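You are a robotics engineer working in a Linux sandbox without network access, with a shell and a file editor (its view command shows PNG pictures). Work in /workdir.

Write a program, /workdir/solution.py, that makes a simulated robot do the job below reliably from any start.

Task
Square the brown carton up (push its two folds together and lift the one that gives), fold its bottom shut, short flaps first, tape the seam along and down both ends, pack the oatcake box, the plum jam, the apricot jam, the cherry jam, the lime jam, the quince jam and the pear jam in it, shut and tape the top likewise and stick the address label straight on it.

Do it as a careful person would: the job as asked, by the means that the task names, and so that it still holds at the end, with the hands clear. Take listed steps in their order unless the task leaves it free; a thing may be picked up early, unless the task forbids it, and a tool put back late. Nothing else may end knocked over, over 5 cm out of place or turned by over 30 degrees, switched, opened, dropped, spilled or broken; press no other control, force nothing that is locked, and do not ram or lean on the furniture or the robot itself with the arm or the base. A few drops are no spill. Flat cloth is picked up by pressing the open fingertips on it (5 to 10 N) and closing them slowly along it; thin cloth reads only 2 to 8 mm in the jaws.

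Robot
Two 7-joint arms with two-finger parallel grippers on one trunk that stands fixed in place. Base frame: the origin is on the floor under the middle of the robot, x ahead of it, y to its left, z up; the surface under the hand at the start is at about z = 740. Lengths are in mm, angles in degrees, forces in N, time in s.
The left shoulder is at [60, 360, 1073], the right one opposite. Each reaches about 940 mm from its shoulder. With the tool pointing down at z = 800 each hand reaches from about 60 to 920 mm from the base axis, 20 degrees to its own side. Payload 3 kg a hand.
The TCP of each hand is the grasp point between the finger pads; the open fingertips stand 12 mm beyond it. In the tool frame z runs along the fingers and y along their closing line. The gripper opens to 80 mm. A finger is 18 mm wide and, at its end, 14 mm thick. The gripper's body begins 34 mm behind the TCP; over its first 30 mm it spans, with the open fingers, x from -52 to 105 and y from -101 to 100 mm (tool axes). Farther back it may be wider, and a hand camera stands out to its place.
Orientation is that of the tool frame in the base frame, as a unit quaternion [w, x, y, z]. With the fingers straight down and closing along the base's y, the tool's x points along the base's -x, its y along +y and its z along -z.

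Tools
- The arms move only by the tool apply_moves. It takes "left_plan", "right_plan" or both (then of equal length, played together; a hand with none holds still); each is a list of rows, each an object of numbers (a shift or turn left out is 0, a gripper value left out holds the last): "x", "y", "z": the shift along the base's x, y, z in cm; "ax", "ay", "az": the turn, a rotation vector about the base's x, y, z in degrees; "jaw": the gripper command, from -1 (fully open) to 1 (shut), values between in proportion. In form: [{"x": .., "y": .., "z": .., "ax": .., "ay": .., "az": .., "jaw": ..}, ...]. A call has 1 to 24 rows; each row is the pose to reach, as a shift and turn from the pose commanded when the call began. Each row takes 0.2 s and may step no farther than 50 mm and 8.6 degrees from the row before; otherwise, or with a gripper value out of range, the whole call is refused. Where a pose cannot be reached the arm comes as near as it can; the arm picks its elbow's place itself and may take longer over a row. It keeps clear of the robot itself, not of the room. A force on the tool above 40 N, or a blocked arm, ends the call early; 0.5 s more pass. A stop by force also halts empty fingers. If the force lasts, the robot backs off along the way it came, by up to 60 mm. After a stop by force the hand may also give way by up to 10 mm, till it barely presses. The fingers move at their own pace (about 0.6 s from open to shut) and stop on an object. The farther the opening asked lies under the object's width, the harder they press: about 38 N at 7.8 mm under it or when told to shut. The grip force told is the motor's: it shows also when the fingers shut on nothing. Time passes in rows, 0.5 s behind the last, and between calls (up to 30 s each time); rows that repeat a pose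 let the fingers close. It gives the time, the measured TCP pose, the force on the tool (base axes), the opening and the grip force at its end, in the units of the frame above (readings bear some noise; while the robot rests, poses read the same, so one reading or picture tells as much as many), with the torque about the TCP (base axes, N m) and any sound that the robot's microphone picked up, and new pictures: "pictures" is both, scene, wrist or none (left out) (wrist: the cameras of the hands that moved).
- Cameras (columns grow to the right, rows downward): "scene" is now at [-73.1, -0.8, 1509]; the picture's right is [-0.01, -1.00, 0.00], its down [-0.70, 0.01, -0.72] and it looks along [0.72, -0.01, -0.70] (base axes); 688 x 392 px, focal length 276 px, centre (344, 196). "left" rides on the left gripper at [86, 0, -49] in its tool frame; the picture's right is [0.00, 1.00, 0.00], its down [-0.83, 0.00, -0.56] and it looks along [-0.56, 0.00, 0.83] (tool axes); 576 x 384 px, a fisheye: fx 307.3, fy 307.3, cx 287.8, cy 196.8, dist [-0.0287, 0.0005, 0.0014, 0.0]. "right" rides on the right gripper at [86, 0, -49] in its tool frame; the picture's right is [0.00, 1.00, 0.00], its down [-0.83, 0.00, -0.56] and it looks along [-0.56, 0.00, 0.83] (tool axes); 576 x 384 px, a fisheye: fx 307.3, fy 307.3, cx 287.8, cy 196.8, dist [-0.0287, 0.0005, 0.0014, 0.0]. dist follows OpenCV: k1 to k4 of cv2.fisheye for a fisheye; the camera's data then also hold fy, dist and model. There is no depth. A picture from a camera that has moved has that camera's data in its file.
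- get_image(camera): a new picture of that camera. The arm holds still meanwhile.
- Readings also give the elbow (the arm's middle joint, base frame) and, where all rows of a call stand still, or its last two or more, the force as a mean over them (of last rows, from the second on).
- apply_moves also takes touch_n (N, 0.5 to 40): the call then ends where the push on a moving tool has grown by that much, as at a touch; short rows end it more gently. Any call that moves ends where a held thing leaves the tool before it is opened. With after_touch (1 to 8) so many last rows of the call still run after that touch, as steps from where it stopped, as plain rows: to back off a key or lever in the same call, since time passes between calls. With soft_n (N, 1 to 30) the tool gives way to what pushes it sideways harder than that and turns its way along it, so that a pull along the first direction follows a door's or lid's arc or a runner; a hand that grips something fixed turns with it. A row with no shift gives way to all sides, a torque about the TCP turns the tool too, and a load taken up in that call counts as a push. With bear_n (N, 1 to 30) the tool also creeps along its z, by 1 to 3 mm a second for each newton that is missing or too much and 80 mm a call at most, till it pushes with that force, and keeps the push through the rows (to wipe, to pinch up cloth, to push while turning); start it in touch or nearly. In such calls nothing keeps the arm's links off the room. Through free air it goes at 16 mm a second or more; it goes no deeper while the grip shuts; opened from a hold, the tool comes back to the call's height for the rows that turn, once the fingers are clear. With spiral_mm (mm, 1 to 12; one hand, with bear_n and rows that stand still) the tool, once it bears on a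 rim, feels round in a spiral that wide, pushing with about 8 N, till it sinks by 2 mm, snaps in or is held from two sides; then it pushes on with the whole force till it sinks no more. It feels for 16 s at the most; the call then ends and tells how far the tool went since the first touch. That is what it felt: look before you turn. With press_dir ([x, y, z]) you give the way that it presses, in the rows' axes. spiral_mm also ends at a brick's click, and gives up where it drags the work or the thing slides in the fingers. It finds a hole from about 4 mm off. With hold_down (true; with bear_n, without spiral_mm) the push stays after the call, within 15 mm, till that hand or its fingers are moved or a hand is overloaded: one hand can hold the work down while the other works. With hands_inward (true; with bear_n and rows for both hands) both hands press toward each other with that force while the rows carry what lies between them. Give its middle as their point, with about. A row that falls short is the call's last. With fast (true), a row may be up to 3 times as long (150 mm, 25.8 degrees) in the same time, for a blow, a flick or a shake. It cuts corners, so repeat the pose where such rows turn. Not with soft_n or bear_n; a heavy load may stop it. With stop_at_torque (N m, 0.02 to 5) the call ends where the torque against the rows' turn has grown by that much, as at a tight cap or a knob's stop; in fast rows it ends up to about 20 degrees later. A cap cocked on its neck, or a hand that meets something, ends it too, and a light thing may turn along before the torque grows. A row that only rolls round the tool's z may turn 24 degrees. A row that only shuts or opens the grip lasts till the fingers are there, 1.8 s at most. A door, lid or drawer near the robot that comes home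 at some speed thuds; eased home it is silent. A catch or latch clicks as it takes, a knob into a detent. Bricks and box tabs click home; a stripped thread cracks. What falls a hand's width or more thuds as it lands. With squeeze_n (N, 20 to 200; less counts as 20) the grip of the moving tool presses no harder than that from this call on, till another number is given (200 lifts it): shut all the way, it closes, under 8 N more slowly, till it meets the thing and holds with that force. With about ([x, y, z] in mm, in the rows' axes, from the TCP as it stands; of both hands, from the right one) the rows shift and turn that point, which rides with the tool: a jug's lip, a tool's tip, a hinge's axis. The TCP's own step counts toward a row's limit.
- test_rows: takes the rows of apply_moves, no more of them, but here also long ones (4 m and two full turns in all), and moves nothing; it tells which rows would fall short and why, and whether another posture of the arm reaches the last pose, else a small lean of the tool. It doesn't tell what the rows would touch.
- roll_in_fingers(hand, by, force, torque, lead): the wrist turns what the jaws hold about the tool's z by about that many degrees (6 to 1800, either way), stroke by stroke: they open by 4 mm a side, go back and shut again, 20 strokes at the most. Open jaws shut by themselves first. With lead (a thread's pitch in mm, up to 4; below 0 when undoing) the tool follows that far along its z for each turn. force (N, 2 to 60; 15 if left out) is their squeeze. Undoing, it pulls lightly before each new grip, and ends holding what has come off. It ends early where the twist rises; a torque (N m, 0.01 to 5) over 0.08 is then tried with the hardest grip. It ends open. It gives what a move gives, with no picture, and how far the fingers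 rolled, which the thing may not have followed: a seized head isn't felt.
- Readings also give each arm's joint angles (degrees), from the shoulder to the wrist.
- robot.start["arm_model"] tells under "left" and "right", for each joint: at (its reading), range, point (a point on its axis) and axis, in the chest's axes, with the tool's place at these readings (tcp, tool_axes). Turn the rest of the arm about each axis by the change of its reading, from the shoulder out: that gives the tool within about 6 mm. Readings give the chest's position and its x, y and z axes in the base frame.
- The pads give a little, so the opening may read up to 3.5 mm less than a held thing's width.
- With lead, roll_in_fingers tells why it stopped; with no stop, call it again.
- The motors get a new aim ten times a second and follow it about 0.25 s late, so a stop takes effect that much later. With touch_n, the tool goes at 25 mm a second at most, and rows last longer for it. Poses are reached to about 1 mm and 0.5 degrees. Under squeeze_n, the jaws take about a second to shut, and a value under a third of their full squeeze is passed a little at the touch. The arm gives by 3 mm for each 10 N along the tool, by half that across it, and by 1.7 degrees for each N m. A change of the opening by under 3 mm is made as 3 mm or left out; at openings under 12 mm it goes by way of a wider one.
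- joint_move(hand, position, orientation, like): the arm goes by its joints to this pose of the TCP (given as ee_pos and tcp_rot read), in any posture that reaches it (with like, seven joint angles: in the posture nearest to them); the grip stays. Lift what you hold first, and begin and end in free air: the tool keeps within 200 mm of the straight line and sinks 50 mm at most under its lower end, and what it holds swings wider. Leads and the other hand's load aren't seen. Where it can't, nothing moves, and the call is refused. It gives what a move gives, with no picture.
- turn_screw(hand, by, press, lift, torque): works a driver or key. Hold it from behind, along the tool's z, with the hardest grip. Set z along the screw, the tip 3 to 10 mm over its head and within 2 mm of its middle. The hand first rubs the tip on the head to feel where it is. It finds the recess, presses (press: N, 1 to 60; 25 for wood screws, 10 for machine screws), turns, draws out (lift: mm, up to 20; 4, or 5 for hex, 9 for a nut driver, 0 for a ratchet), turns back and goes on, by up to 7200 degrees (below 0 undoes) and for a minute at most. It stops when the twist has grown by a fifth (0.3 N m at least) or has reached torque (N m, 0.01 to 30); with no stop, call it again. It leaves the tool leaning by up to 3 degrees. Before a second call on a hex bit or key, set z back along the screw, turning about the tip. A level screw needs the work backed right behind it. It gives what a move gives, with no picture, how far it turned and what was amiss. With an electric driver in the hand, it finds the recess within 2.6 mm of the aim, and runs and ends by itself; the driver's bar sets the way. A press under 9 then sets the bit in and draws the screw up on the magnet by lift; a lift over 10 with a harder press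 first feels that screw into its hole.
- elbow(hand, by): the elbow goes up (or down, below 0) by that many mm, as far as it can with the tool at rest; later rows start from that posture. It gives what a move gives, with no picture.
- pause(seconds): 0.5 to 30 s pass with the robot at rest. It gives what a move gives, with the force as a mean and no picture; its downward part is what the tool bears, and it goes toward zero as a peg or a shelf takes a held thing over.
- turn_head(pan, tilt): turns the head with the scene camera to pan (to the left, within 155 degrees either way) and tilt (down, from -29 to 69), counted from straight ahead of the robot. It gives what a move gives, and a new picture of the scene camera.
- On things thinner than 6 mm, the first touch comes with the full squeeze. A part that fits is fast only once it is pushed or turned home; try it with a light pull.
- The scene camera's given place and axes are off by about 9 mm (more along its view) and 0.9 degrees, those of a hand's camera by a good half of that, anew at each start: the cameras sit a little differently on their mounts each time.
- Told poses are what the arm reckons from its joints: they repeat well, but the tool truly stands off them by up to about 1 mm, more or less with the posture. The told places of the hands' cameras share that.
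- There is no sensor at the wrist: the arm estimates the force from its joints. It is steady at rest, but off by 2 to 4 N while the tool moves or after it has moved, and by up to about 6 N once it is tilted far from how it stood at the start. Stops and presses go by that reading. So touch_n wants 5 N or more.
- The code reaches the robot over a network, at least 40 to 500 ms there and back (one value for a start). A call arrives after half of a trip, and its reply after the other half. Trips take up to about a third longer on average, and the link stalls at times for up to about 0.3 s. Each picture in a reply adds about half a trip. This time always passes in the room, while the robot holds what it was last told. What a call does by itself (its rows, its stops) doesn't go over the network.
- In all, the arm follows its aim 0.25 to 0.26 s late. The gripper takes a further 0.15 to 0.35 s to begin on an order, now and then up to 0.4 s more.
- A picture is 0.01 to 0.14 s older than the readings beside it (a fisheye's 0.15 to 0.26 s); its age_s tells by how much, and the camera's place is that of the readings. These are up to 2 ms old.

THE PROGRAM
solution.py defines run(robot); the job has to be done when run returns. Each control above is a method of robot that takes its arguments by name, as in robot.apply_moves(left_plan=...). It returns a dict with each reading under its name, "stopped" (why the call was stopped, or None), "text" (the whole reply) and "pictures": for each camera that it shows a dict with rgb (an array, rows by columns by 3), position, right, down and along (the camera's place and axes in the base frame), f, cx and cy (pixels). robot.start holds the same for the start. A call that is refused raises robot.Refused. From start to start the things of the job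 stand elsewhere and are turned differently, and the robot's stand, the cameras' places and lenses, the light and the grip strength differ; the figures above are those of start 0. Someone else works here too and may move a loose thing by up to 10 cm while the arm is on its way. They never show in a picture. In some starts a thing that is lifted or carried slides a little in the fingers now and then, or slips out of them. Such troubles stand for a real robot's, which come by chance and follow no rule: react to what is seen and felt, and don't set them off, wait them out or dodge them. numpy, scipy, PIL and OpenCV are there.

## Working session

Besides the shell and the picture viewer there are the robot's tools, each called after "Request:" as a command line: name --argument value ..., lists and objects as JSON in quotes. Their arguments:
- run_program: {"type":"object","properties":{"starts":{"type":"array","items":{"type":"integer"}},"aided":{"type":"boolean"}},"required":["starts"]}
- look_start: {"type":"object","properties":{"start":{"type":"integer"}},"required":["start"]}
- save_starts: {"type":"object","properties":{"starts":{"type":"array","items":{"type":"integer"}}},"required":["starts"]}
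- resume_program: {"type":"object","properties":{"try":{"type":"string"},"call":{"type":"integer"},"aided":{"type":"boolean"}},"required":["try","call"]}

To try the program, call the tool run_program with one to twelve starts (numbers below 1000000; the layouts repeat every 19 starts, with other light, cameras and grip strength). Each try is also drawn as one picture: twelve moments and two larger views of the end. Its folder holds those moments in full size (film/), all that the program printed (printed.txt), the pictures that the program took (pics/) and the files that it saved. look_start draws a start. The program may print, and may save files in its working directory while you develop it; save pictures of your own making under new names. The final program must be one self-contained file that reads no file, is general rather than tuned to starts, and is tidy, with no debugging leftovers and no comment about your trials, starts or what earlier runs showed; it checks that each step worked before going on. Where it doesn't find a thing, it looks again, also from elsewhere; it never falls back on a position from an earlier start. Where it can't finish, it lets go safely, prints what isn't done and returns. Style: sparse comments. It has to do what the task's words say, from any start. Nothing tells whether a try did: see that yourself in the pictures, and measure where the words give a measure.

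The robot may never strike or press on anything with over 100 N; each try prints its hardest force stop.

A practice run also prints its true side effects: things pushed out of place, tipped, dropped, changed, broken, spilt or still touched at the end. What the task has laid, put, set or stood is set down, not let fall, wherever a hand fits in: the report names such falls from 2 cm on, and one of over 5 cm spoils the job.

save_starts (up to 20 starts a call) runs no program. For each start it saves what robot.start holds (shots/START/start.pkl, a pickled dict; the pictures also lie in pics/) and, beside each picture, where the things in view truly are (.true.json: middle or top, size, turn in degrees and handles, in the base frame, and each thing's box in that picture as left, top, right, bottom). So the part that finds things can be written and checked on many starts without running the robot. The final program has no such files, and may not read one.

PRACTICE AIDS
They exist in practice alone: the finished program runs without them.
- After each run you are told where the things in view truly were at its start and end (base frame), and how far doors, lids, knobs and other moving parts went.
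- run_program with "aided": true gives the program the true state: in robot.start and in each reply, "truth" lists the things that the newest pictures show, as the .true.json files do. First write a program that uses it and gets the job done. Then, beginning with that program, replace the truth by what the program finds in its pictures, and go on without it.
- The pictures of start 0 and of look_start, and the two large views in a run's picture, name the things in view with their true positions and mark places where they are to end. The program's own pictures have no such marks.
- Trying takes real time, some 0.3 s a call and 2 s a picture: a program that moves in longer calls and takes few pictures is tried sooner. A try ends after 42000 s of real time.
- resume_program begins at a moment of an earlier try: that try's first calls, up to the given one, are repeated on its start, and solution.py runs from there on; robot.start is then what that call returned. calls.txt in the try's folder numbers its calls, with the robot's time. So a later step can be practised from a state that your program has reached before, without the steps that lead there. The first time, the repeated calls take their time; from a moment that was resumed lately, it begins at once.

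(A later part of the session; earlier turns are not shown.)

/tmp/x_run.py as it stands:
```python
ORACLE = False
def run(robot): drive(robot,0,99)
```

```bash
cd /workdir; cat src/p1_core.py; cat src/p3_pilot.py; cat src/dbg.py src/go.sh
```

```text
"""Squares a flat carton, shuts and tapes its bottom, packs it, shuts and tapes its top, labels it."""
from collections import namedtuple
from contextlib import suppress
from itertools import product

import cv2
import numpy as np
from scipy.optimize import least_squares, linear_sum_assignment
from scipy.spatial.transform import Rotation

LEFT, RIGHT = 'left', 'right'
SIDES = {LEFT: 1, RIGHT: -1}
TABLE = 740.0


class Trouble(Exception):
    """A step did not work."""


class Stopped(Trouble):
    """A move ended early."""


class Slipped(Trouble):
    """What a hand held has left it."""


def require(condition, complaint):
    if not condition:
        raise Trouble(complaint)


# ---------------------------------------------------------------- geometry

def vec(*values):
    return np.array(values, float)


def norm(v):
    return float(np.linalg.norm(v))


def unit(v):
    return np.asarray(v, float) / norm(v)


def cos(degrees):
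    return np.cos(np.radians(degrees))


def sin(degrees):
    return np.sin(np.radians(degrees))


def bearing(v):
    return float(np.degrees(np.arctan2(v[1], v[0])))


def wrap(angle, period=360, about=0):
    return (angle - about + period / 2) % period - period / 2 + about


def turn(rotvec):
    return Rotation.from_rotvec(np.radians(rotvec)).as_matrix()


def rotvec(R):
    return np.degrees(Rotation.from_matrix(R).as_rotvec())


def Rx(angle):
    return turn(vec(angle, 0, 0))


def Ry(angle):
    return turn(vec(0, angle, 0))


def Rz(angle):
    return turn(vec(0, 0, angle))


def tool(z, x):
    """The orientation with the fingers along z and the hand's camera on the side of x."""
    z = unit(z)
    x = unit(vec(*x) - z * (z @ x))
    return np.c_[x, np.cross(z, x), z]


DOWN = tool((0, 0, -1), (-1, 0, 0))
UP = vec(0, 0, 1)


class Frame:
    """A place and a turn on the table; heights stay those of the base frame."""

    def __init__(self, x, y, yaw):
        self.x, self.y, self.yaw = float(x), float(y), float(yaw)
        self.origin, self.R = vec(x, y, 0), Rz(yaw)

    def at(self, *p):
        return self.origin + self.R @ vec(*p)

    def points(self, P):
        return self.origin + P @ self.R.T

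    def local(self, P):
        return (P - self.origin) @ self.R

    def pose(self, p, R, *more):
        return (self.at(*p), self.R @ R, *more)

    def moved(self, x, y, yaw=0):
        return Frame(*self.at(x, y, 0)[:2], self.yaw + yaw)

    def distance(self, other):
        return norm(self.origin - other.origin)


BASE = Frame(0, 0, 0)


# ---------------------------------------------------------------- arms

class Arm:
    """Kinematics of one arm, for many postures at once."""

    def __init__(self, model, chest):
        self.zero = vec(*model['at'])
        self.low, self.high = np.array(model['range']).T
        self.points = np.array(model['point']) + chest
        self.axes = np.array([unit(a) for a in model['axis']])
        self.tcp = vec(*model['tcp']) + chest
        self.R = Rotation.from_matrix(np.array(model['tool_axes']).T).as_matrix()

    def forward(self, q):
        R, t = np.tile(np.eye(3), (len(q), 1, 1)), np.zeros((len(q), 3))
        points, axes = [], []
        for point, axis, angle in zip(self.points, self.axes, (q - self.zero).T):
            points.append(R @ point + t)
            axes.append(R @ axis)
            R = R @ turn(angle[:, None] * axis)
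            t = points[-1] - R @ point
        return R @ self.tcp + t, R @ self.R, np.stack(points, 1), np.stack(axes, 1)

    def follow(self, q, p, R, rounds=3):
        """Goes to the poses by the least joint motion, as the robot does. Gives joints and miss."""
        for i in range(rounds + 1):
            tcp, now, points, axes = self.forward(q)
            error = np.c_[p - tcp, np.radians(rotvec(R @ now.transpose(0, 2, 1))) * 300]
            if i == rounds:
                return q, np.linalg.norm(error, axis=1)
            Jt = np.radians(np.concatenate([np.cross(axes, tcp[:, None] - points), axes * 300], 2))
            for _ in range(2):
                step = (Jt @ np.linalg.solve(Jt.transpose(0, 2, 1) @ Jt + .05 * np.eye(6), error[..., None]))[..., 0]
                Jt = Jt * ~((q <= self.low) & (step < 0) | (q >= self.high) & (step > 0))[..., None]
            step *= np.minimum(1, 15 / (abs(step).max(1, keepdims=True) + 1e-9))
            q = np.clip(q + step, self.low, self.high)

    def slack(self, q):
        """Degrees to the nearest joint limit; a stretched elbow counts as one."""
        return np.minimum(np.minimum(q - self.low, self.high - q).min(1), q[:, 3] - 32)

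    def links(self, q):
        """Balls round elbow and wrist: their middles and radii."""
        _, _, P, X = self.forward(q)
        bend = P[:, 4] + 384 * X[:, 4] * np.sign(((P[:, 3] - P[:, 4]) * X[:, 4]).sum(1))[:, None]
        return (np.stack([P[:, 2], bend, P[:, 3] + 60 * X[:, 3], P[:, 3] - 60 * X[:, 3],
                          P[:, 4] + 65 * X[:, 5], P[:, 4] - 65 * X[:, 5], P[:, 6]], 1),
                vec(72, 72, 62, 62, 58, 58, 60))


YAW_MIDDLE = {LEFT: -53, RIGHT: 57}


def lean_and_yaw(hand, R):
    axis = np.cross(-UP, R[:, 2])
    lean = axis / max(norm(axis), 1e-9) * np.degrees(np.arctan2(norm(axis), -R[2, 2]))
    return vec(*lean[:2], wrap(bearing(-(turn(-lean) @ R)[:, 0]), about=YAW_MIDDLE[hand]))


def swing(hand, start, end):
    """Poses from start to end that turn the wrist the way its last joint can go."""
    a, b = lean_and_yaw(hand, start[1]), lean_and_yaw(hand, end[1])
    count = int(max(norm(end[0] - start[0]) / 44, norm(b - a) / 7)) + 1
    share = np.arange(1, count + 1)[:, None] / count
    v = a + (b - a) * share
    return list(zip(start[0] + (end[0] - start[0]) * share, turn(v * (1, 1, 0)) @ turn(v * UP) @ DOWN))


def subdivide(paths, step, degrees):
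    """Cuts paths of waypoints (position, orientation[, opening]) into short rows that run together."""
    rows, last = [], [path[0] for path in paths]
    for stops in list(zip(*paths))[1:]:
        goals = [(*w, *old[len(w):]) for w, old in zip(stops, last)]
        moves = [(w[0] - old[0], rotvec(w[1] @ old[1].T)) for w, old in zip(goals, last)]
        count = int(max(max(norm(d) / step, norm(r) / degrees) for d, r in moves)) + 1
        for share in np.arange(1, count + 1) / count:
            rows.append([(old[0] + d * share, turn(r * share) @ old[1], *w[2:])
                         for old, (d, r), w in zip(last, moves, goals)])
        last = goals
    return rows


class Bot:
    """Moves the hands through waypoints."""

    def __init__(self, robot):
        self.robot, self.state = robot, robot.start
        self.aim = {h: self.pose(h) for h in SIDES}
        self.opening = {h: self.width(h) for h in SIDES}
        self.heard = ''

    def pose(self, hand):
        w, x, y, z = self.state[hand + '_tcp_rot']
        return vec(*self.state[hand + '_ee_pos']), Rotation.from_quat([x, y, z, w]).as_matrix()

    def joints(self, hand):
        return vec(*self.state[hand + '_joint angles'])

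    def force(self, hand):
        return vec(*self.state[hand + '_contact_force'])

    def torque(self, hand):
        return vec(*self.state[hand + '_wrist_torque'])

    def width(self, hand):
        return self.state[hand + '_gripper_width']

    def play(self, paths, frame=BASE, step=40, degrees=7, rest=0, **options):
        """Plays a path for each hand, together, and rests some rows at the end."""
        count = max(map(len, paths.values()))
        rows = subdivide([[(*self.aim[h], self.opening[h])] + [frame.pose(*w) for w in (path + path[-1:] * count)[:count]]
                          for h, path in paths.items()], step, degrees)
        rows += rows[-1:] * rest
        for part in np.array_split(np.arange(len(rows)), -(-len(rows) // 24)):
            self.send(dict(zip(paths, zip(*(rows[i] for i in part)))), options)

    def send(self, rows, options):
        for h in rows:
            p0, R0 = self.aim[h]
            options = {**options, h + '_plan': [
                dict(zip(('x', 'y', 'z', 'ax', 'ay', 'az', 'jaw'),
                         map(float, (*(p - p0) / 10, *rotvec(R @ R0.T), np.clip(1 - w / 40, -1, 1)))))
                for p, R, w in rows[h]]}
        self.state = self.robot.apply_moves(**options)
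        self.heard += ' '.join(line for line in self.state['text'].split('\n') if line.startswith('heard'))
        short = 'out of reach' in self.state['text']
        for h in rows:
            self.aim[h] = self.pose(h) if self.state['stopped'] or short else rows[h][-1][:2]
            self.opening[h] = rows[h][-1][2]
        self.check_stop()
        if short and max(norm(self.pose(h)[0] - rows[h][-1][0]) for h in rows) > 8:
            raise Trouble('a pose is out of reach')

    def check_stop(self):
        why = self.state['stopped']
        if why:
            raise Slipped('a thing slipped out of the fingers') if 'left the tool' in why else Stopped(why.split(';')[0])

    def shift(self, shifts, frame=BASE, **options):
        """Moves hands by one or more offsets from where they are aimed."""
        self.play({h: [(self.aim[h][0] + frame.R @ d, self.aim[h][1]) for d in np.atleast_2d(ds)]
                   for h, ds in shifts.items()}, **options)

    def grip(self, hand, opening, **options):
        self.play({hand: [(*self.aim[hand], opening)]}, rest=1, **options)
        return self.width(hand)

    def feel(self, hand, p, newtons=7):
        """Goes slowly to a place, and tells whether a touch ended the move."""
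        try:
            self.play({hand: [(p, self.aim[hand][1])]}, step=5, touch_n=newtons)
        except Stopped:
            return True
        return False

    def press(self, hands, push, newtons, stiffness, reach):
        """Creeps along each hand's way till push() reads this force. Gives the distance gone."""
        gone = 0
        for _ in range(6):
            step = np.clip((newtons - push()) / stiffness, max(-4, -reach - gone), min(4, reach - gone))
            if abs(newtons - push()) < max(2, newtons / 7) or abs(step) < .2:
                break
            self.shift({h: way * step for h, way in hands.items()}, step=3, rest=2)
            gone += step
        return gone

    def reposture(self, hand, p, R, like):
        x, y, z, w = Rotation.from_matrix(R).as_quat()
        self.state = self.robot.joint_move(hand=hand, position=[float(v) for v in p], like=[float(v) for v in like],
                                           orientation=[float(v) for v in (w, x, y, z)])
        self.aim[hand] = self.pose(hand)
        self.check_stop()


# ---------------------------------------------------------------- routes

BODY = np.array([(x, y, z) for x in (-20, 20) for y in np.linspace(-103, 103, 9) for z in (-35, -115)]
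                + [(x, y, z) for x, z in ((-52, -40), (45, -55), (73, -51), (101, -56), (108, -85), (-45, -160), (45, -160))
                   for y in (-24, 0, 24)])
AMPLE = 20
Way = namedtuple('Way', 'margin top entry arc postures')


def hand_points(opening):
    fingers = [(x, side * (opening / 2 + t), z) for side in (-1, 1) for x in (-9, 9)
               for t, z in ((0, 12), (14, 12), (0, -12), (20, -12), (26, -30))]
    return np.r_[BODY, fingers]


def raised(waypoint, z):
    return (vec(*waypoint[0][:2], max(z, waypoint[0][2])), *waypoint[1:])


def densify(path):
    return [path[0]] + [row[0] for row in subdivide([path], 50, 10)]


class Pilot(Bot):
    """Finds ways through free air, and postures that keep the arms off the room."""

    def __init__(self, robot):
        super().__init__(robot)
        chest = vec(*robot.start['chest position'])
        self.arms = {h: Arm(robot.start['arm_model'][h], chest) for h in SIDES}
        self.table, self.half_width = BASE, 600
        self.things = []
        self.load = {h: np.zeros((0, 3)) for h in SIDES}

    def gap(self, P, skip=None):
        """How far points are from the side walls and from all things but one."""
        return np.min([self.half_width + 15 - abs(self.table.local(P)[..., 1])]
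                      + [thing.gap(P) for thing in self.things if thing is not skip], 0)

    def room(self, hand, p, R, opening=80, skip=None):
        """How far a hand and its load stay from walls and things at these poses."""
        P = p[..., None, :] + np.r_[hand_points(opening), self.load[hand]] @ R.swapaxes(-1, -2)
        return self.gap(P, skip).min(-1)

    def room_along(self, hand, path, **options):
        return self.room(hand, np.array([w[0] for w in path]), np.array([w[1] for w in path]), **options).min()

    def margin(self, hand, q, skip=None):
        P, radii = self.arms[hand].links(q)
        gap = np.minimum(self.gap(P, skip), P[..., 2] - TABLE) - radii
        trunk = np.hypot(P[..., 0], P[..., 1]).min(1) - 190
        return np.minimum(np.minimum(gap.min(1), trunk), 3 * self.arms[hand].slack(q))

    def trace(self, hand, q, path, skip=None):
        """Follows a path from many postures at once. Gives the last postures and the least margins."""
        least = np.inf
        for w in path:
            q, miss = self.arms[hand].follow(q, *w[:2])
            least = np.minimum(least, self.margin(hand, q, skip) - 20 * np.maximum(miss - 1, 0))
        return q, least

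    def postures(self, hand, p, R):
        arm = self.arms[hand]
        share = np.random.default_rng(0).uniform(.15, .85, (160, 7))
        q, miss = arm.follow(arm.low + (arm.high - arm.low) * share, p, R, rounds=25)
        return q[(miss < .5) & (self.margin(hand, q) > 0)]

    def apart(self, hand, p, R):
        """How far a hand and its load stay from the other arm at these poses."""
        other = LEFT if hand == RIGHT else RIGHT
        balls, radii = self.arms[other].links(self.joints(other)[None])
        tcp, axes = self.pose(other)
        balls, radii = np.r_[balls[0], tcp + BODY[::3] @ axes.T], np.r_[radii, [25] * len(BODY[::3])]
        P = p[..., None, :] + np.r_[BODY[::2], self.load[hand]] @ R.swapaxes(-1, -2)
        return (np.linalg.norm(P[..., None, :] - balls, axis=-1) - radii).min((-1, -2))

    def flight(self, hand, start, goal):
        """Poses from over start to over goal, as low as they pass all things."""
        def lowest(start, goal):
            for z in min(start[0][2], goal[0][2]) + np.arange(0, 500, 20):
                poses = [raised(start, z)] + swing(hand, raised(start, z), raised(goal, z))
                P = np.array([p + np.r_[hand_points(80), self.load[hand]] @ R.T for p, R, *_ in poses])
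                if min([P[..., 2].min() - JAR_TOP] + [thing.gap(P).min() for thing in self.things]) > 18:
                    break
            return poses[:-1] + [raised(goal, z)]

        return lowest(lowest(start, start)[0], lowest(goal, goal)[0])

    def plan(self, hand, path, like=None, skip=None):
        """A way to a path's start. It goes straight if the arm can do the whole path after that,
        else along an arc or by the joints into a better posture."""
        flight = self.flight(hand, self.aim[hand], path[0])
        top, entry = flight[0], flight[-1]
        onward = densify([entry] + path)
        q, _ = self.trace(hand, self.joints(hand)[None], densify([self.aim[hand], top]))

        def judge(flight):
            there, margin = self.trace(hand, q, flight)
            after = self.trace(hand, there, onward, skip)[1][0]
            return (min(margin[0], self.room_along(hand, flight) + 10), there,
                    after if like is None or norm(there - like) < 120 else min(after, 0))

        during, _, after = judge(flight)
        straight = Way(min(during, after), top, entry, [], [])
        Q = self.postures(hand, *entry[:2]) if straight.margin < AMPLE else []
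        if not len(Q):
            return straight
        between = q + (Q - q) * np.linspace(0, 1, 11)[1:, None, None]
        margins = self.trace(hand, Q, onward, skip)[1]
        for joints in between[:-1]:
            p, R, _, _ = self.arms[hand].forward(joints)
            margins = np.min([margins, self.margin(hand, joints) + 10, self.room(hand, p, R) + 10,
                              self.apart(hand, p, R), p[:, 2] - min(top[0][2], entry[0][2]) + 75], 0)
        merit = (np.minimum(margins, 2 * AMPLE) - .1 * np.maximum(abs(Q[:, [0, 2]]) - 70, 0).sum(1)
                 - .08 * np.linalg.norm(Q - (q if like is None else like), axis=1))
        if like is not None:
            merit[np.linalg.norm(Q - like, axis=1) > 120] -= 100
        best = np.argsort(-merit)[:5]
        if margins[best[0]] < straight.margin + 3:
            return straight
        arc = densify([top] + list(zip(*self.arms[hand].forward(between[:, best[0]])[:2])))
        during, there, after = judge(arc)
        if during < 5 or norm(there - Q[best[0]]) > 120:
            return Way(margins[best[0]], top, entry, [], Q[best])
        return Way(margins[best[0]], top, entry, arc, Q[best] if after < min(AMPLE, margins[best[0]] - 5) else [])

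    def travel(self, paths, frame=BASE, like=None, skip=None):
        """Brings each hand to the start of its path, in a posture that can do the rest."""
        paths = {h: [frame.pose(*w) for w in path] for h, path in paths.items()}
        ways = {}
        for h, path in paths.items():
            way = ways[h] = self.plan(h, path, like, skip)
            require(way.margin > -5, 'no safe way for the arm')
            if way.arc or len(way.postures):
                self.play({h: way.arc or [way.top]})
            if len(way.postures):
                self.take_posture(h, way.entry, way.postures)
        self.glide({h: way.top for h, way in ways.items() if not way.arc and not len(way.postures)})
        flights = {h: [(*w, *way.entry[2:]) for w in swing(h, self.aim[h], way.entry)] + paths[h][:1] for h, way in ways.items()}
        self.play(flights, step=47, degrees=8)

    def glide(self, goals):
        if any(norm(w[0] - self.aim[h][0]) > 3 for h, w in goals.items()):
            self.play({h: [w] for h, w in goals.items()})

    def take_posture(self, hand, entry, postures):
        for like in postures:
            try:
                return self.reposture(hand, *entry[:2], like)
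            except self.robot.Refused:
                pass
        raise Trouble('the arm cannot take the posture it needs')



# ---- development only
import json, sys, time, pickle, traceback, os, copy
np.set_printoptions(precision=1,suppress=True,linewidth=220)
class Spy:
    def __init__(s,r,n=0): s.r=r; s.start=r.start; s.Refused=r.Refused; s.n=n; s.tag=''; s.truth={}; s.T={}; s.log=open('log.jsonl','w')
    def say(s,*a):
        s.log.write(json.dumps(dict(call='say',n=s.n,tag=s.tag,text=' '.join(map(str,a))))+'\n'); s.log.flush()
    def __getattr__(s,name):
        f=getattr(s.r,name)
        def call(**k):
            try: out=f(**k)
            except s.Refused as e: s.say('REFUSED',name,e); raise
            s.n+=1
            rec={a:v for a,v in out.items() if a not in('pictures','text')}; rec.update(n=s.n,call=name,tag=s.tag)
            fr=[x for x in traceback.extract_stack()[:-1] if x.filename.endswith('solution.py')]
            rec['where']='>'.join(f'{x.name}:{x.lineno}' for x in fr if x.name not in('run','<lambda>','send','<module>','<listcomp>','drive'))
            note=' / '.join(l for l in out['text'].split('\n') if l.strip() and not l.startswith(('time_s','left_','right_','chest','head','truth','stops so far','picture')) and 'joints allow' not in l)
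            rec['note']=note
            if name=='get_image':
                s.truth[k['camera']]={t['name']:t for t in out.get('truth') or []}; s.T.update(s.truth[k['camera']]); p=out['pictures'][k['camera']]
                rec['camera']=k['camera']; rec['pic']={a:v for a,v in p.items() if a!='rgb'}
                rec['file']=f"p{s.n:03d}_{k['camera']}.png"; cv2.imwrite(rec['file'],np.asarray(p['rgb'])[...,::-1]); rec['note']=''
            else: rec.pop('truth',None)
            s.log.write(json.dumps(rec,default=lambda a:np.asarray(a).tolist())+'\n'); s.log.flush()
            return out
        return call
def oracle(T,shape,angles,old):
    C={k[13:]:v for k,v in T.items() if k.startswith('brown carton')}
    ang=[C[k]['now'] if 'back' not in k else 180-C[k]['now'] for k in ('left wall','right wall','back wall') if k in C]
    W={k:vec(*C[k]['centre']) for k in ('left wall','right wall') if k in C}
    if len(W)==2: c=(W['left wall']+W['right wall'])/2; f=Frame(*c[:2],bearing(W['left wall']-W['right wall'])-90)
    else:
        k=next(iter(W)); ax=[C[n]['axis'] for n in C if n.endswith('flap') and n.startswith(('left','right'))]
        yaw=wrap(bearing(ax[0]),180) if ax else old.yaw
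        f=Frame(*W[k][:2],yaw).moved(0,-122 if k[0]=='l' else 122)
    if shape is lying: return f,ang[:1],ang[:1]
    part=' bottom flap' if shape is BOTTOM_UP else ' top flap'
    names=('left','right')+(('back','front') if shape is BOTTOM_UP else ('front','back'))
    return f,[C[n+part]['now'] if n+part in C else a for n,a in zip(names,angles)],ang[:1]
ORACLE=False
def trueframe(T,thing):
    n={'label':'address label','tape gun':'blue tape gun','flat carton':'brown carton'}.get(thing.name,thing.name)
    if n not in T: return None
    t=T[n]
    if thing.kind is LABEL: return Frame(*t['centre'][:2],t['yaw']+90)
    if thing.kind is GUN: return Frame(*t['handles'][0][:2],t['yaw']).moved(50,0)
    if thing.kind is FLAT: return Frame(*t['centre'][:2],t['yaw']+90).moved(0,-85)
    return Frame(*t['centre'][:2],t['yaw'])
class DevJob(Job):
    def refind(s,thing,views,*a):
        old=thing.frame; ok=Job.refind(s,thing,views,*a); t=trueframe(s.robot.T,thing); f=thing.frame
        e=None if t is None else vec(*t.local(f.origin)[:2],0 if thing.kind is JAR else wrap(f.yaw-t.yaw,180))
        s.robot.say('REFIND' if not ok or f.distance(old)>5 or e is not None and abs(e).max()>2.5 else 'refind',thing.name,ok,'moved',round(f.distance(old),1),'err',e); return ok
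    def fit_carton(s,shape,angles,choices=()):
        r=s.robot; T={}
        for h in SIDES: T.update(r.truth.get(h,{}))
        try: tr=oracle(T,shape,angles,s.carton.frame) if T else None
        except Exception: tr=None
        got=Job.fit_carton(s,shape,angles,choices)
        d=lambda f:(round(f.x,1),round(f.y,1),round(f.yaw,1))
        r.say('CARTON',{lying:'lying',TOP_UP:'top',BOTTOM_UP:'bottom'}[shape],2,'guess',d(s.carton.frame),[round(a) for a in angles],'got',d(got[0]),[round(a) for a in got[1]],round(float(got[2]),2),*(('true',d(tr[0]),[round(a) for a in tr[1]],tr[2]) if tr else ()))
        return got
def freeze(job):
    K={JAR:'JAR',BOX:'BOX',LABEL:'LABEL',GUN:'GUN',FLAT:'FLAT'}
    class P(pickle.Pickler):
        def persistent_id(s,o):
            if isinstance(o,Kind): return K[o]
            if o is job.robot: return 'robot'
            if isinstance(o,type) and o.__name__ in globals() and globals()[o.__name__] is o and o.__module__!='numpy' and not o.__module__.startswith('scipy'): return o.__name__
    import io; f=io.BytesIO(); st=job.bot.state; job.bot.state=None; job.views=[]; P(f).dump(job); job.bot.state=st; return f.getvalue()
def thaw(data,robot):
    class U(pickle.Unpickler):
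        def persistent_load(s,k): return robot if k=='robot' else globals()[k]
    import io; job=U(io.BytesIO(data)).load(); job.bot.state=robot.start; return job
def drive(robot,first=0,last=99,state=None,n=0):
    r=Spy(robot,n); job=DevJob(r) if state is None else thaw(state,r); t0=time.time()
    for i,(name,step) in enumerate(job.steps()):
        if not first<=i<=last: continue
        r.tag=name; r.say('STEP',i,name,'wall',round(time.time()-t0))
        if i: open(f'state{i}_{r.n}.pkl','wb').write(freeze(job))
        try: step()
        except Exception as e:
            w='>'.join(f'{x.name}:{x.lineno}' for x in traceback.extract_tb(e.__traceback__)[1:])
            print('FAIL',i,name,r.n,w,repr(e)[:300]); r.say('FAIL',w,repr(e)); 
            for h in SIDES: r.get_image(camera=h)
            return job
        if i==0: r.say('THINGS',[(t.name[:5],round(t.frame.x),round(t.frame.y),round(t.frame.yaw)) for t in job.bot.things],'table',round(job.bot.table.x),round(job.bot.table.y),round(job.bot.table.yaw,1),job.bot.half_width)
    open(f'state{i+1 if last==99 else last+1}_{r.n}.pkl','wb').write(freeze(job))
    print('done',r.n,round(time.time()-t0)); return job
#!/bin/bash
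# go.sh ORACLE first last [run]   builds the dev solution; with a run, embeds that run's state for the first step
cd /workdir/src
python3 - "$@" <<'P' > /tmp/x_run.py
import sys,glob,base64
o,first,last=sys.argv[1:4]; print('ORACLE =',bool(int(o)))
if len(sys.argv)>4:
    f=glob.glob(f'/workdir/runs/{sys.argv[4]}/state{first}_*.pkl')[0]; n=int(f[:-4].split('_')[-1]); print('resume at call',n,file=sys.stderr)
    print(f'import base64\ndef run(robot): drive(robot,{first},{last},base64.b64decode({base64.b64encode(open(f,"rb").read())!r}),{n})')
else: print(f'def run(robot): drive(robot,{first},{last})')
P
./mk.sh dbg.py $EXTRA /tmp/x_run.py
```

```bash
cd /workdir; cat src/p2_view.py; cat dev/lg.py; ls runs | tail -8; ls runs/071_start0 | head -30
```

```text
# ---------------------------------------------------------------- cameras

def ramp(value, zero, one):
    return np.clip((value - zero) / (one - zero), 0, 1)


def log_colours(rgb):
    """Redness and blueness against green, and brightness."""
    r, g, b = np.log(cv2.GaussianBlur(rgb, (0, 0), .7) + 3).transpose(2, 0, 1)
    return np.dstack([r - g, b - g, g])


def table_colour(picture):
    """The largest greenish surface in a picture; all colours are judged against it."""
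    colours = log_colours(cv2.blur(np.asarray(picture['rgb'], np.float32), (5, 5))).reshape(-1, 3)
    colours = colours[colours[:, 2] > 3.8]
    green = np.median(colours[colours[:, 0] < np.percentile(colours[:, 0], 8)], 0)
    for _ in range(4):
        green = np.median(colours[(abs(colours - green)[:, :2] < .05).all(1)], 0)
    return green


COLOURS = {
    'green': lambda r, b, light: ramp(abs(r), .11, .06) * ramp(b, .12, .06) * ramp(light, -1.5, -1.2),
    'gold': lambda r, b, light: np.maximum(ramp(r, .14, .26) * ramp(b, -.3, -.42) * ramp(b, -1.05, -.9),
                                           ramp(light, .45, .6) * ramp(b - r, -.08, -.2)),
    'yellow': lambda r, b, light: ramp(r, .1, .22) * ramp(b, -.75, -.98),
    'brown': lambda r, b, light: ramp(r - b / 2, .2, .36) * ramp(b, -.95, -.75),
    'blue': lambda r, b, light: ramp(b - r / 2, .22, .42),
    'white': lambda r, b, light: ramp(light, -.05, .25) * ramp(b, -.02, .05) * ramp(r, .03, .1),
}


class View:
    """A picture with its camera; mount is the camera's true shift and turn from its told place."""

    def __init__(self, picture, green, mount):
        self.rgb = np.asarray(picture['rgb'], np.float32)
        self.colours = (log_colours(self.rgb) - green).astype(np.float32)
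        self.fields = {}
        self.focal = vec(picture['f'], picture.get('fy', picture['f']))
        self.centre = vec(picture['cx'], picture['cy'])
        self.dist = picture['dist'] if picture.get('model') == 'fisheye' else None
        self.told = vec(*picture['position']), Rotation.from_matrix(
            np.c_[picture['right'], picture['down'], picture['along']]).as_matrix()
        self.seat(mount)
        self.clear = np.ones(self.rgb.shape[:2], np.float32)
        if self.dist is not None:
            v, u = np.indices(self.clear.shape)
            off = abs(u - self.centre[0])
            self.clear[(v > self.centre[1] + 58) & (off > 75) | (np.hypot(off, v - self.centre[1]) > 310)] = 0

    def seat(self, mount):
        self.position = self.told[0] + self.told[1] @ mount[:3]
        self.axes = self.told[1] @ turn(mount[3:])

    def bend(self, t):
        return 1 + sum(k * t ** (2 * i + 2) for i, k in enumerate(self.dist))

    def project(self, P):
        Q = (P - self.position) @ self.axes
        if self.dist is None:
            return self.centre + self.focal * Q[..., :2] / np.maximum(Q[..., 2:], 1e-6)
        r = np.hypot(Q[..., :1], Q[..., 1:2]) + 1e-9
        t = np.arctan2(r, Q[..., 2:])
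        return self.centre + self.focal * Q[..., :2] * t * self.bend(np.minimum(t, 1.4)) / r

    def rays(self, pixels):
        flat = (pixels - self.centre) / self.focal
        t = r = np.linalg.norm(flat, axis=-1, keepdims=True) + 1e-9
        for _ in range(4):
            t = r / self.bend(t)
        return np.concatenate([flat / r * np.sin(t), np.cos(t)], -1) @ self.axes.T

    def field(self, colour):
        if colour not in self.fields:
            self.fields[colour] = COLOURS[colour](*self.colours.transpose(2, 0, 1)).astype(np.float32)
        return self.fields[colour]

    def edges(self, pixels, outward, colour, reach):
        """Where a colour ends along these lines in the picture, and how clearly."""
        steps = np.arange(-reach - 4, reach + 4.1, .5)
        lines = pixels[:, None] + outward[:, None] * steps[:, None]
        profile = sample(self.field(colour), lines)
        drop = cv2.filter2D(profile, -1, vec(*[1] * 6, 0, 0, 0, *[-1] * 6)[None] / 6) - abs(steps) / reach / 12
        drop[:, abs(steps) > reach] = -1
        rough = drop.argmax(1)
        rows = np.arange(len(pixels))
        change = np.linalg.norm(np.gradient(cv2.blur(sample(self.rgb, lines), (3, 1)), axis=1), axis=2)
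        weights = change ** 3 * np.exp(-((steps - steps[rough, None]) / 2) ** 2) + 1e-9
        found = pixels + outward * ((weights @ steps) / weights.sum(1))[:, None]
        return found, drop[rows, rough] * sample(self.clear, found[None])[0]


def sample(image, pixels):
    pixels = pixels.astype(np.float32)
    return cv2.remap(image, pixels[..., 0], pixels[..., 1], cv2.INTER_LINEAR)


def overhead(views, colour, frame, xs, ys, z):
    """A map of one colour at one height, the mean of all views, and where it is seen at all."""
    P = frame.points(np.dstack([*np.meshgrid(xs, ys), np.full((len(ys), len(xs)), z)]))
    total, seen = 0, 0
    for view in views:
        pixels, rays = view.project(P), view.position - P
        weight = sample(view.clear, pixels) * ramp(rays[..., 2] / np.linalg.norm(rays, axis=2), .2, .9) ** 2
        total, seen = total + weight * sample(view.field(colour), pixels), seen + weight
    return (total / np.maximum(seen, 1e-3)).astype(np.float32), seen > 1e-3


def normals(view, P, along, out):
    """The picture's unit directions across an edge, pointing to the side of out."""
    pixels = view.project(P)
    across = (view.project(P + along) - pixels) @ np.array([[0, 1], [-1, 0]])
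    across *= np.sign(((view.project(P + out) - pixels) * across).sum(1, keepdims=True))
    return pixels, across / (np.linalg.norm(across, axis=1, keepdims=True) + 1e-9)


# ---------------------------------------------------------------- things on the table

def disc(x, y, z, radius):
    N = np.array([vec(cos(a), sin(a), 0) for a in range(0, 360, 10)])
    return vec(x, y, z) + radius * N, N


def oblong(x, y, z, length, width, trim=5):
    P, N = [], []
    for angle, half, side in ((0, length, width), (90, width, length), (180, length, width), (270, width, length)):
        for t in np.linspace(trim - side / 2, side / 2 - trim, max(3, min(24, int(side / 5)))):
            P.append(vec(x, y, z) + Rz(angle) @ vec(half / 2, t, 0))
            N.append(Rz(angle)[:, 0])
    return np.array(P), np.array(N)


class Kind:
    """How a thing looks from above (rims of one colour) and the room it takes.

    A rim that is not flat counts only where it faces away from the camera.
    A block is (x, y, half length, half width, corner radius, top)."""

    def __init__(self, name, colour, rims, flat, yaws, blocks):
        self.name, self.colour, self.rims, self.yaws, self.blocks = name, colour, rims, yaws, blocks
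        self.P, self.N = (np.concatenate(parts) for parts in zip(*rims))
        self.flat = np.concatenate([np.full(len(rim[0]), f) for rim, f in zip(rims, flat)])
        self.top = self.P[:, 2].mean()

    def stencil(self, yaw, cell):
        half = int(np.linalg.norm(self.P[:, :2], axis=1).max() / cell) + 6
        mask = np.zeros((2 * half + 1,) * 2, np.uint8)
        for P, _ in self.rims:
            cv2.fillPoly(mask, [np.int32(((P @ Rz(yaw).T)[:, :2] / cell + half) * 16)], 1, shift=4)
        inner = cv2.erode(mask, np.ones((3, 3)))
        ring = cv2.dilate(mask, np.ones((9, 9))) - cv2.dilate(mask, np.ones((3, 3)))
        return (inner / inner.sum() - ring / ring.sum()).astype(np.float32)

    def search(self, views, frame, length, width, count=1, cell=3):
        """The best places for it in an oblong round a frame, as (score, frame)."""
        xs, ys = np.arange(-length / 2, length / 2, cell), np.arange(-width / 2, width / 2, cell)
        plan, _ = overhead(views, self.colour, frame, xs, ys, self.top)
        scores = np.array([cv2.filter2D(plan, -1, self.stencil(yaw, cell), borderType=cv2.BORDER_CONSTANT)
                           for yaw in self.yaws])
        found = []
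        for _ in range(count):
            k, j, i = np.unravel_index(scores.argmax(), scores.shape)
            found.append((float(scores[k, j, i]), frame.moved(xs[i], ys[j], self.yaws[k])))
            scores[:, np.hypot(*np.meshgrid(xs - xs[i], ys - ys[j])) < 42] = -1
        return found

    def sightings(self, view, frame, reach):
        """Rim points with the pixels where they are seen, and how many were looked for."""
        P, N = frame.points(self.P), self.N @ frame.R.T
        pixels, outward = normals(view, P, np.cross(UP, N), N)
        rays = P - view.position
        rays /= np.linalg.norm(rays, axis=1, keepdims=True)
        due = (self.flat | ((rays * N).sum(1) > -.05)) & (rays[:, 2] < -.35) & (sample(view.clear, pixels[None])[0] > .9)
        found, strength = view.edges(pixels, outward, self.colour, reach)
        good = due & (strength > .4)
        return (self.P[good], found[good], outward[good]), int(due.sum())

    def fit(self, views, frame, reaches=(8, 4, 3)):
        """Moves a frame onto the rims in the pictures. Gives it, or None where they don't match."""
        for reach in reaches:
            seen, due = zip(*(self.sightings(view, frame, reach) for view in views))
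            if sum(len(s[0]) for s in seen) < 8:
                return None
            result = least_squares(
                lambda x: np.concatenate([misses(view, frame.moved(*x), *s) for view, s in zip(views, seen)]),
                np.zeros(3 if len(self.yaws) > 1 else 2), loss='cauchy', f_scale=reach / 4)
            frame = frame.moved(*result.x)
        return frame if (abs(result.fun) < 1.8).sum() > .5 * sum(due) else None


def misses(view, frame, P, found, outward):
    return ((view.project(frame.points(P)) - found) * outward).sum(1)


JAR_TOP, BOX_TOP, LABEL_TOP = TABLE + 64, TABLE + 60, TABLE + 75
JAR = Kind('jar', 'gold', [disc(0, 0, JAR_TOP, 22.1)], [False], [0], [(0, 0, 0, 0, 25, JAR_TOP)])
BOX = Kind('oatcake box', 'yellow', [oblong(0, 0, BOX_TOP, 100, 40)], [False], range(-90, 90, 5),
           [(0, 0, 50, 20, 0, BOX_TOP)])
LABEL = Kind('label', 'white', [oblong(0, 0, LABEL_TOP, 114, 76)], [True], range(-90, 90, 5),
             [(26, 0, 59, 60, 0, LABEL_TOP)])
STUCK_LABEL = Kind('label', 'white', [oblong(0, 0, TABLE + 105, 114, 76)], [True], range(-90, 90, 5), [])
GUN = Kind('tape gun', 'blue', [oblong(-44.4, 0, TABLE + 43.7, 131, 21, 7), disc(79, 27, TABLE + 55, 37)], [False, True],
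           range(-180, 180, 5),
           [(-46, 0, 64, 11, 0, TABLE + 45), (79, 26, 0, 0, 55, TABLE + 58), (155, -25, 30, 10, 12, TABLE + 55)])
FLAT = Kind('flat carton', 'brown', [oblong(0, 0, TABLE + 9, 268, 410)], [False], range(-60, 60, 2),
            [(0, 0, 136, 205, 0, TABLE + 14)])


class Thing:
    def __init__(self, kind, frame):
        self.kind, self.frame, self.name, self.blocks = kind, frame, kind.name, kind.blocks

    def corners(self):
        return np.array([(x + i * (length + radius * .85), y + j * (width + radius * .85), z)
                         for x, y, length, width, radius, top in self.blocks
                         for i in (-1, 0, 1) for j in (-1, 0, 1) for z in (TABLE, top)])

    def gap(self, P):
        Q = self.frame.local(P)
        gap = np.inf
        for x, y, length, width, radius, top in self.blocks:
            beside = np.linalg.norm(np.maximum(abs(Q[..., :2] - (x, y)) - (length, width), 0), axis=-1) - radius
            over = Q[..., 2] - top
            gap = np.minimum(gap, np.where((beside > 0) & (over > 0), np.hypot(beside, over), np.maximum(beside, over)))
        return gap


def find_table(views):
    """The frame at the middle of the table's near edge, with x into the table, and its half width."""
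    xs, ys = np.arange(-200, 1500, 5), np.arange(-1300, 1300, 5)
    plan, _ = overhead(views, 'green', BASE, xs, ys, TABLE)
    mask = cv2.morphologyEx(np.uint8(cv2.blur(plan, (3, 3)) > .5), cv2.MORPH_OPEN, np.ones((7, 7)))
    _, parts, stats, _ = cv2.connectedComponentsWithStats(mask)
    j, i = np.nonzero((stats[:, cv2.CC_STAT_AREA] > 1500)[parts] & (mask > 0))
    if not len(i):
        raise Trouble('no table in sight')
    P = np.c_[xs[i], ys[j], 0 * i]
    rect = cv2.minAreaRect(np.float32(P[:, :2]))
    frame = Frame(0, 0, wrap(rect[2], 90, about=bearing(rect[0])))
    low, high = frame.local(P).min(0), frame.local(P).max(0)
    return frame.moved(low[0], (low[1] + high[1]) / 2), (high[1] - low[1]) / 2


def calibrate(views, jars):
    """Finds how each hand's camera sits on its mount from the jars' lids, seen from all sides."""
    hands = list(views)
    spread = np.tile(vec(4, 4, 4, .4, .4, .4), len(hands))
    x = np.r_[0 * spread, np.ravel([(f.x, f.y) for f in jars])]

    def place(x):
        for hand, mount in zip(hands, x[:len(spread)].reshape(-1, 6)):
            for view in views[hand]:
                view.seat(mount)
        return [Frame(*xy, 0) for xy in x[len(spread):].reshape(-1, 2)]

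    def residuals(x):
        frames = place(x)
        return np.concatenate([x[:len(spread)] / spread] + [misses(view, frames[k], *s) / 2 for view, k, s in seen])

    seen = []
    for view in sum(views.values(), []):
        for k, rough in enumerate(jars):
            score, frame = JAR.search([view], rough, 96, 96)[0]
            frame = JAR.fit([view], frame) if score > .5 and frame.distance(rough) < 22 else None
            if frame is not None:
                seen.append((view, k, JAR.sightings(view, frame, 3)[0]))
    for scale in (5, .7):
        x = least_squares(residuals, x, loss='cauchy', f_scale=scale, x_scale='jac').x
    place(x)
    return dict(zip(hands, x[:len(spread)].reshape(-1, 6)))


JAMS = {'plum': (.30, .08, -1.35), 'apricot': (.42, -.40, -.83), 'cherry': (.53, -.03, -1.15),
        'lime': (-.03, -.40, -.64), 'quince': (.60, -.16, -.96), 'pear': (.19, -.41, -.42)}


def name_jams(views, jars):
    """Names the jars by the colour under their lids, and gives them in the order of packing."""
    costs = []
    for jar in jars:
        P, N = disc(jar.frame.x, jar.frame.y, JAR_TOP - 19, 24)
        colours = [np.mean(list(JAMS.values()), 0)]
        for view in views:
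            rays = (view.position - P) / np.linalg.norm(view.position - P, axis=1, keepdims=True)
            pixels = view.project(P)[None]
            seen = ((rays * N).sum(1) > .4) & (rays[:, 2] > .55) & (sample(view.clear, pixels)[0] > .9)
            colours += list(sample(view.colours, pixels)[0][seen])
        costs.append((((np.median(colours, 0) - list(JAMS.values())) * (1, 1, .4)) ** 2).sum(1))
    jars = [jars[i] for i in linear_sum_assignment(np.transpose(costs))[1]]
    for jar, name in zip(jars, JAMS):
        jar.name = name + ' jam'
    return jars


import sys,json,glob,numpy as np
np.set_printoptions(precision=0,suppress=True,linewidth=220)
# lg.py run [from to]  : says and notes; with a range all calls
runs=sorted(glob.glob('/workdir/runs/'+sys.argv[1]+'*')); rng=list(map(int,sys.argv[2:4])) if len(sys.argv)>3 else None
pat=sys.argv[2] if len(sys.argv)==3 else None
import re
I=lambda v:'['+' '.join('%d'%round(x) for x in v)+']'
for run in runs:
  if len(runs)>1: print('==',run.split('/')[-1])
  for l in open(run+'/log.jsonl'):
    r=json.loads(l); o=None
    if rng and not rng[0]<=r['n']<=rng[1]: continue
    note=re.sub(r'\(the readings.*?\)|; the commanded pose.*?(/|$)|stopped in ','',r.get('note','')).replace('the force on the tool ','')
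    w='>'.join(r.get('where','').split('>')[-3:])
    if r['call']=='say': o=f"{r['n']} {r['text']}"
    elif rng:
        o=f"{r['n']} {r['call'][:5]} {w} "+('' if r['call']=='get_image' else ' '.join(f"{h[0]}{I(r[h+'_ee_pos'])}F{I(r[h+'_contact_force'])}w{r[h+'_gripper_width']:.0f}" for h in ('left','right')))+' '+note[:200]
    elif note and not re.fullmatch(r'(heard: (rip|snap|, )+|row \d+ \(\w+ hand\): changed by as much as was asked| / )+',note): o=f"{r['n']} {w} {note[:220]}"
    if o and (not pat or re.search(pat,o)): print(o)
070_start0
070_start11
070_start13
070_start3
071_start0
071_start11
071_start13
071_start3
calls.txt
film
film.png
log.jsonl
p002_left.png
p003_right.png
p005_left.png
p006_right.png
p008_left.png
p009_right.png
p011_left.png
p012_right.png
p014_left.png
p015_right.png
p017_left.png
p019_left.png
p021_left.png
p034_left.png
p045_right.png
p058_right.png
p070_left.png
p071_right.png
p074_left.png
p075_right.png
p078_left.png
p079_right.png
p081_left.png
p082_right.png
p085_left.png
p086_right.png
```

```bash
cd /workdir; python3 dev/lg.py 071_start0 'STEP|CARTON|REFIND|FAIL' | cut -c1-260; python3 dev/lg.py 071_start0 262 295 | cut -c1-260
```

```text
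0 STEP 0 looking round wall 0
15 STEP 1 making room wall 23
17 REFIND oatcake box True moved 56.5 err [-19.7 -36.8  -0.1]
19 REFIND oatcake box True moved 41.3 err [-0.1 -0.4 -0.5]
71 REFIND oatcake box False moved 0.0 err [-0.2 -0.2  0.4]
71 STEP 2 squaring the carton wall 137
75 CARTON lying 2 guess (719.9, -16.1, 0.6) [0] got (721.4, -13.6, -0.0) [0] 0.41 true (720.0, -15.0, 0.0) [2] [2.0]
79 CARTON lying 2 guess (719.9, -16.1, 0.6) [0] got (719.2, -17.2, -0.2) [4] 0.84 true (720.0, -15.0, 0.0) [2] [2.0]
82 REFIND oatcake box False moved 0.0 err [-0.2 -0.2  0.4]
86 CARTON lying 2 guess (719.2, -17.2, -0.2) [0] got (717.7, -13.5, -0.0) [0] 0.42 true (720.0, -15.0, 0.0) [2] [2.0]
90 CARTON lying 2 guess (719.2, -17.2, -0.2) [0] got (719.2, -17.1, -0.2) [4] 0.84 true (720.0, -15.0, 0.0) [2] [2.0]
93 REFIND oatcake box False moved 0.0 err [-0.2 -0.2  0.4]
99 CARTON lying 2 guess (719.2, -17.1, -0.2) [0] got (717.7, -14.2, -0.0) [0] 0.41 true (720.0, -15.0, 0.0) [2] [2.0]
103 CARTON lying 2 guess (719.2, -17.1, -0.2) [0] got (719.2, -17.1, -0.2) [4] 0.84 true (720.0, -15.0, 0.0) [2] [2.0]
106 REFIND oatcake box False moved 0.0 err [-0.2 -0.2  0.4]
120 CARTON lying 2 guess (684.1, -64.0, -0.2) [85] got (684.5, -67.2, -2.1) [82] 0.67 true (686.5, -67.5, -0.2) [81] [80.6]
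120 STEP 3 standing it bottom up wall 253
129 STEP 4 shutting the bottom wall 285
138 CARTON bottom 2 guess (615.8, -0.5, -4.0) [0, 0, 0, 0] got (615.1, 0.7, -4.2) [0, 0, 0, 0] 0.76 true (617.0, 0.5, -4.2) [0, 0, 0, 0] [89.1]
145 CARTON bottom 2 guess (615.1, 0.7, -4.2) [50, 50, 0, 0] got (616.2, 1.0, -4.2) [48, 50, 0, 0] 0.74 true (617.0, 0.5, -3.8) [52, 51, 0, 0] [88.7]
157 CARTON bottom 2 guess (616.2, 1.0, -4.2) [85, 85, 25, 25] got (617.7, 0.5, -5.7) [83, 84, 27, 27] 0.79 true (619.5, 0.0, -5.4) [84, 84, 25, 25] [89.9]
165 CARTON bottom 2 guess (617.7, 0.5, -5.7) [87, 87, 44, 44] got (617.6, -0.6, -5.9) [86, 85, 44, 44] 0.8 true (619.0, 0.0, -5.7) [87, 87, 44, 44] [89.9]
165 STEP 5 taping the bottom wall 384
200 CARTON bottom 2 guess (617.6, -0.6, -5.9) [90, 90, 90, 90] got (617.0, -1.8, -5.6) [102, 90, 86, 88] 0.72 true (618.5, -2.0, -5.9) [90, 90, 90, 90] [89.9]
237 CARTON bottom 2 guess (617.0, -1.8, -5.6) [90, 90, 90, 90] got (617.4, -1.8, -6.1) [90, 100, 88, 88] 0.73 true (618.5, -3.0, -5.9) [90, 90, 90, 90] [89.9]
237 STEP 6 turning it over wall 709
246 CARTON bottom 2 guess (617.4, -1.8, -6.1) [90, 90, 90, 90] got (616.9, -3.4, -5.9) [88, 118, 88, 88] 0.72 true (618.5, -3.0, -5.9) [90, 90, 90, 90] [89.9]
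255 STEP 7 spreading the top flaps wall 762
259 CARTON top 2 guess (615.8, -0.5, -4.0) [0, 0, 0, 0] got (614.6, -0.4, -4.5) [0, 0, 0, 0] 0.75 true (615.5, -0.5, -4.5) [0, 0, 0, 1] [89.9]
266 CARTON top 2 guess (614.6, -0.4, -4.5) [-58, -58, 0, 0] got (614.3, 1.2, -4.3) [-58, -58, 0, 0] 0.71 true (615.0, 0.5, -4.2) [-58, -58, 0, 1] [89.9]
273 CARTON top 2 guess (614.3, 1.2, -4.3) [-58, -58, -18, -18] got (611.7, -0.1, -9.1) [-58, -60, -18, -18] 0.67 true (613.0, -0.5, -9.0) [-58, -58, -19, -18] [89.9]
273 STEP 8 packing wall 800
311 CARTON top 2 guess (611.7, -0.1, -9.1) [-58, -58, -18, -18] got (611.2, -0.8, -9.0) [-58, -58, -18, -16] 0.6 true (613.0, -0.5, -9.0) [-58, -58, -19, -17] [89.9]
332 CARTON top 2 guess (611.2, -0.8, -9.0) [-58, -58, -18, -18] got (611.7, -0.5, -9.1) [-58, -58, -18, -14] 0.6 true (613.0, -0.5, -9.0) [-58, -58, -19, -15] [89.9]
356 CARTON top 2 guess (611.7, -0.5, -9.1) [-58, -58, -18, -18] got (611.7, -0.1, -9.1) [-58, -58, -18, -14] 0.6 true (613.0, -0.5, -9.0) [-58, -58, -19, -14] [89.9]
356 FAIL pack:1589>require:30 Trouble('the plum jam does not go in')
262 apply spread:1573>perform:1440>play:237 l[630 189 828]F[2 3 3]w60 r[600 -189 828]F[0 0 5]w60 hardest press of base, trunk or arm so far: 31 N
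263 apply spread:1573>perform:1440>play:237 l[628 160 990]F[1 2 -1]w60 r[602 -161 989]F[0 0 0]w60 hardest press of base, trunk or arm so far: 31 N
264 apply inspect:1176>travel:732>play:237 l[634 249 1038]F[0 2 -1]w80 r[596 -250 1038]F[-1 0 -1]w80 hardest press of base, trunk or arm so far: 31 N
265 get_i spread:1571>inspect:1177>view:1113  
266 get_i spread:1571>inspect:1177>view:1113  
266 CARTON top 2 guess (614.6, -0.4, -4.5) [-58, -58, 0, 0] got (614.3, 1.2, -4.3) [-58, -58, 0, 0] 0.71 true (615.0, 0.5, -4.2) [-58, -58, 0, 1] [89.9]
267 apply begin:1428>travel:732>play:237 l[670 130 1033]F[1 1 -2]w40 r[558 -127 1034]F[-1 0 -2]w30 hardest press of base, trunk or arm so far: 31 N
268 apply spread:1576>perform:1440>play:237 l[662 10 923]F[3 1 -2]w30 r[567 -7 923]F[-1 0 0]w30 hardest press of base, trunk or arm so far: 31 N
269 apply spread:1576>perform:1440>play:237 l[717 -4 909]F[-5 1 0]w29 r[512 5 910]F[7 1 0]w29 hardest press of base, trunk or arm so far: 31 N
270 apply spread:1576>perform:1440>play:237 l[684 169 1053]F[3 1 -3]w30 r[545 -166 1053]F[0 2 -1]w30 hardest press of base, trunk or arm so far: 31 N
271 apply inspect:1176>travel:732>play:237 l[634 251 1034]F[1 2 0]w80 r[595 -248 1034]F[0 0 -1]w80 hardest press of base, trunk or arm so far: 31 N
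272 get_i spread:1571>inspect:1177>view:1113  
273 get_i spread:1571>inspect:1177>view:1113  
273 CARTON top 2 guess (614.3, 1.2, -4.3) [-58, -58, -18, -18] got (611.7, -0.1, -9.1) [-58, -60, -18, -18] 0.67 true (613.0, -0.5, -9.0) [-58, -58, -19, -18] [89.9]
273 STEP 8 packing wall 800
274 apply pick:1214>travel:727>play:237 l[745 460 842]F[1 1 -1]w80 r[595 -248 1034]F[0 0 0]w80 hardest press of base, trunk or arm so far: 31 N
275 joint travel:729>take_posture:741>reposture:291 l[744 460 842]F[1 3 0]w80 r[595 -249 1034]F[1 0 -1]w80 hardest press of base, trunk or arm so far: 31 N
276 apply pick:1214>travel:732>play:237 l[744 460 842]F[1 3 0]w67 r[595 -248 1034]F[1 0 -1]w80 hardest press of base, trunk or arm so far: 31 N
277 get_i fetch:1365>pick:1216>view:1113  
277 refind oatcake box True moved 0.8 err [-0.6  0.5  0. ]
278 apply fetch:1365>pick:1224>play:237 l[744 461 828]F[1 2 0]w63 r[595 -248 1034]F[1 0 0]w80 hardest press of base, trunk or arm so far: 31 N
279 apply pick:1225>feel:273>play:237 l[743 461 797]F[0 1 0]w63 r[595 -248 1034]F[1 0 -1]w80 hardest press of base, trunk or arm so far: 31 N
280 apply pick:1225>grip:267>play:237 l[744 461 797]F[0 1 0]w39 r[595 -248 1034]F[2 0 -1]w80 hardest press of base, trunk or arm so far: 31 N
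281 apply pick:1231>shift:263>play:237 l[743 461 885]F[0 2 -2]w39 r[595 -248 1033]F[1 0 -1]w80 hardest press of base, trunk or arm so far: 31 N
282 apply travel:730>glide:736>play:237 l[743 461 1005]F[1 2 -1]w39 r[595 -248 1034]F[1 -1 -1]w80 hardest press of base, trunk or arm so far: 31 N
283 apply put:1240>travel:732>play:237 l[689 219 1008]F[0 2 -2]w39 r[595 -248 1034]F[0 0 -1]w80 hardest press of base, trunk or arm so far: 31 N
284 apply put:1240>travel:732>play:237 l[639 -5 991]F[0 2 0]w39 r[595 -249 1034]F[0 0 -1]w80 hardest press of base, trunk or arm so far: 31 N
285 apply stow:1600>put:1242>play:237 l[639 -4 871]F[0 2 -1]w39 r[595 -248 1034]F[0 0 -1]w80 hardest press of base, trunk or arm so far: 31 N
286 apply put:1243>feel:273>play:237 l[639 -4 801]F[2 3 2]w39 r[595 -248 1034]F[0 0 -1]w80 hardest press of base, trunk or arm so far: 31 N
287 apply put:1247>grip:267>play:237 l[639 -4 801]F[2 2 0]w46 r[595 -248 1034]F[0 0 -1]w80 hardest press of base, trunk or arm so far: 31 N
288 apply put:1250>shift:263>play:237 l[639 -4 828]F[1 2 -1]w46 r[595 -248 1033]F[0 0 -1]w80 hardest press of base, trunk or arm so far: 31 N
289 apply put:1251>shift:263>play:237 l[639 -4 994]F[2 2 0]w46 r[595 -248 1034]F[-1 0 0]w80 hardest press of base, trunk or arm so far: 31 N
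290 apply stow:1601>shift:263>play:237 l[671 193 1013]F[0 1 0]w46 r[595 -248 1033]F[-1 0 0]w80 hardest press of base, trunk or arm so far: 31 N
291 apply pick:1214>travel:732>play:237 l[764 369 845]F[0 1 0]w80 r[595 -248 1034]F[0 0 1]w80 hardest press of base, trunk or arm so far: 31 N
292 apply pick:1215>glide:736>play:237 l[764 368 876]F[1 1 0]w80 r[596 -248 1033]F[0 0 0]w80 hardest press of base, trunk or arm so far: 31 N
293 get_i fetch:1365>pick:1216>view:1113  
293 refind plum jam True moved 2.4 err [ 1.1 -1.8  0. ]
294 apply fetch:1365>pick:1224>play:237 l[767 369 830]F[0 3 0]w80 r[595 -248 1034]F[0 0 0]w80 hardest press of base, trunk or arm so far: 31 N
295 apply pick:1225>feel:273>play:237 l[766 369 800]F[1 1 1]w80 r[595 -248 1034]F[0 0 0]w80 hardest press of base, trunk or arm so far: 31 N
```

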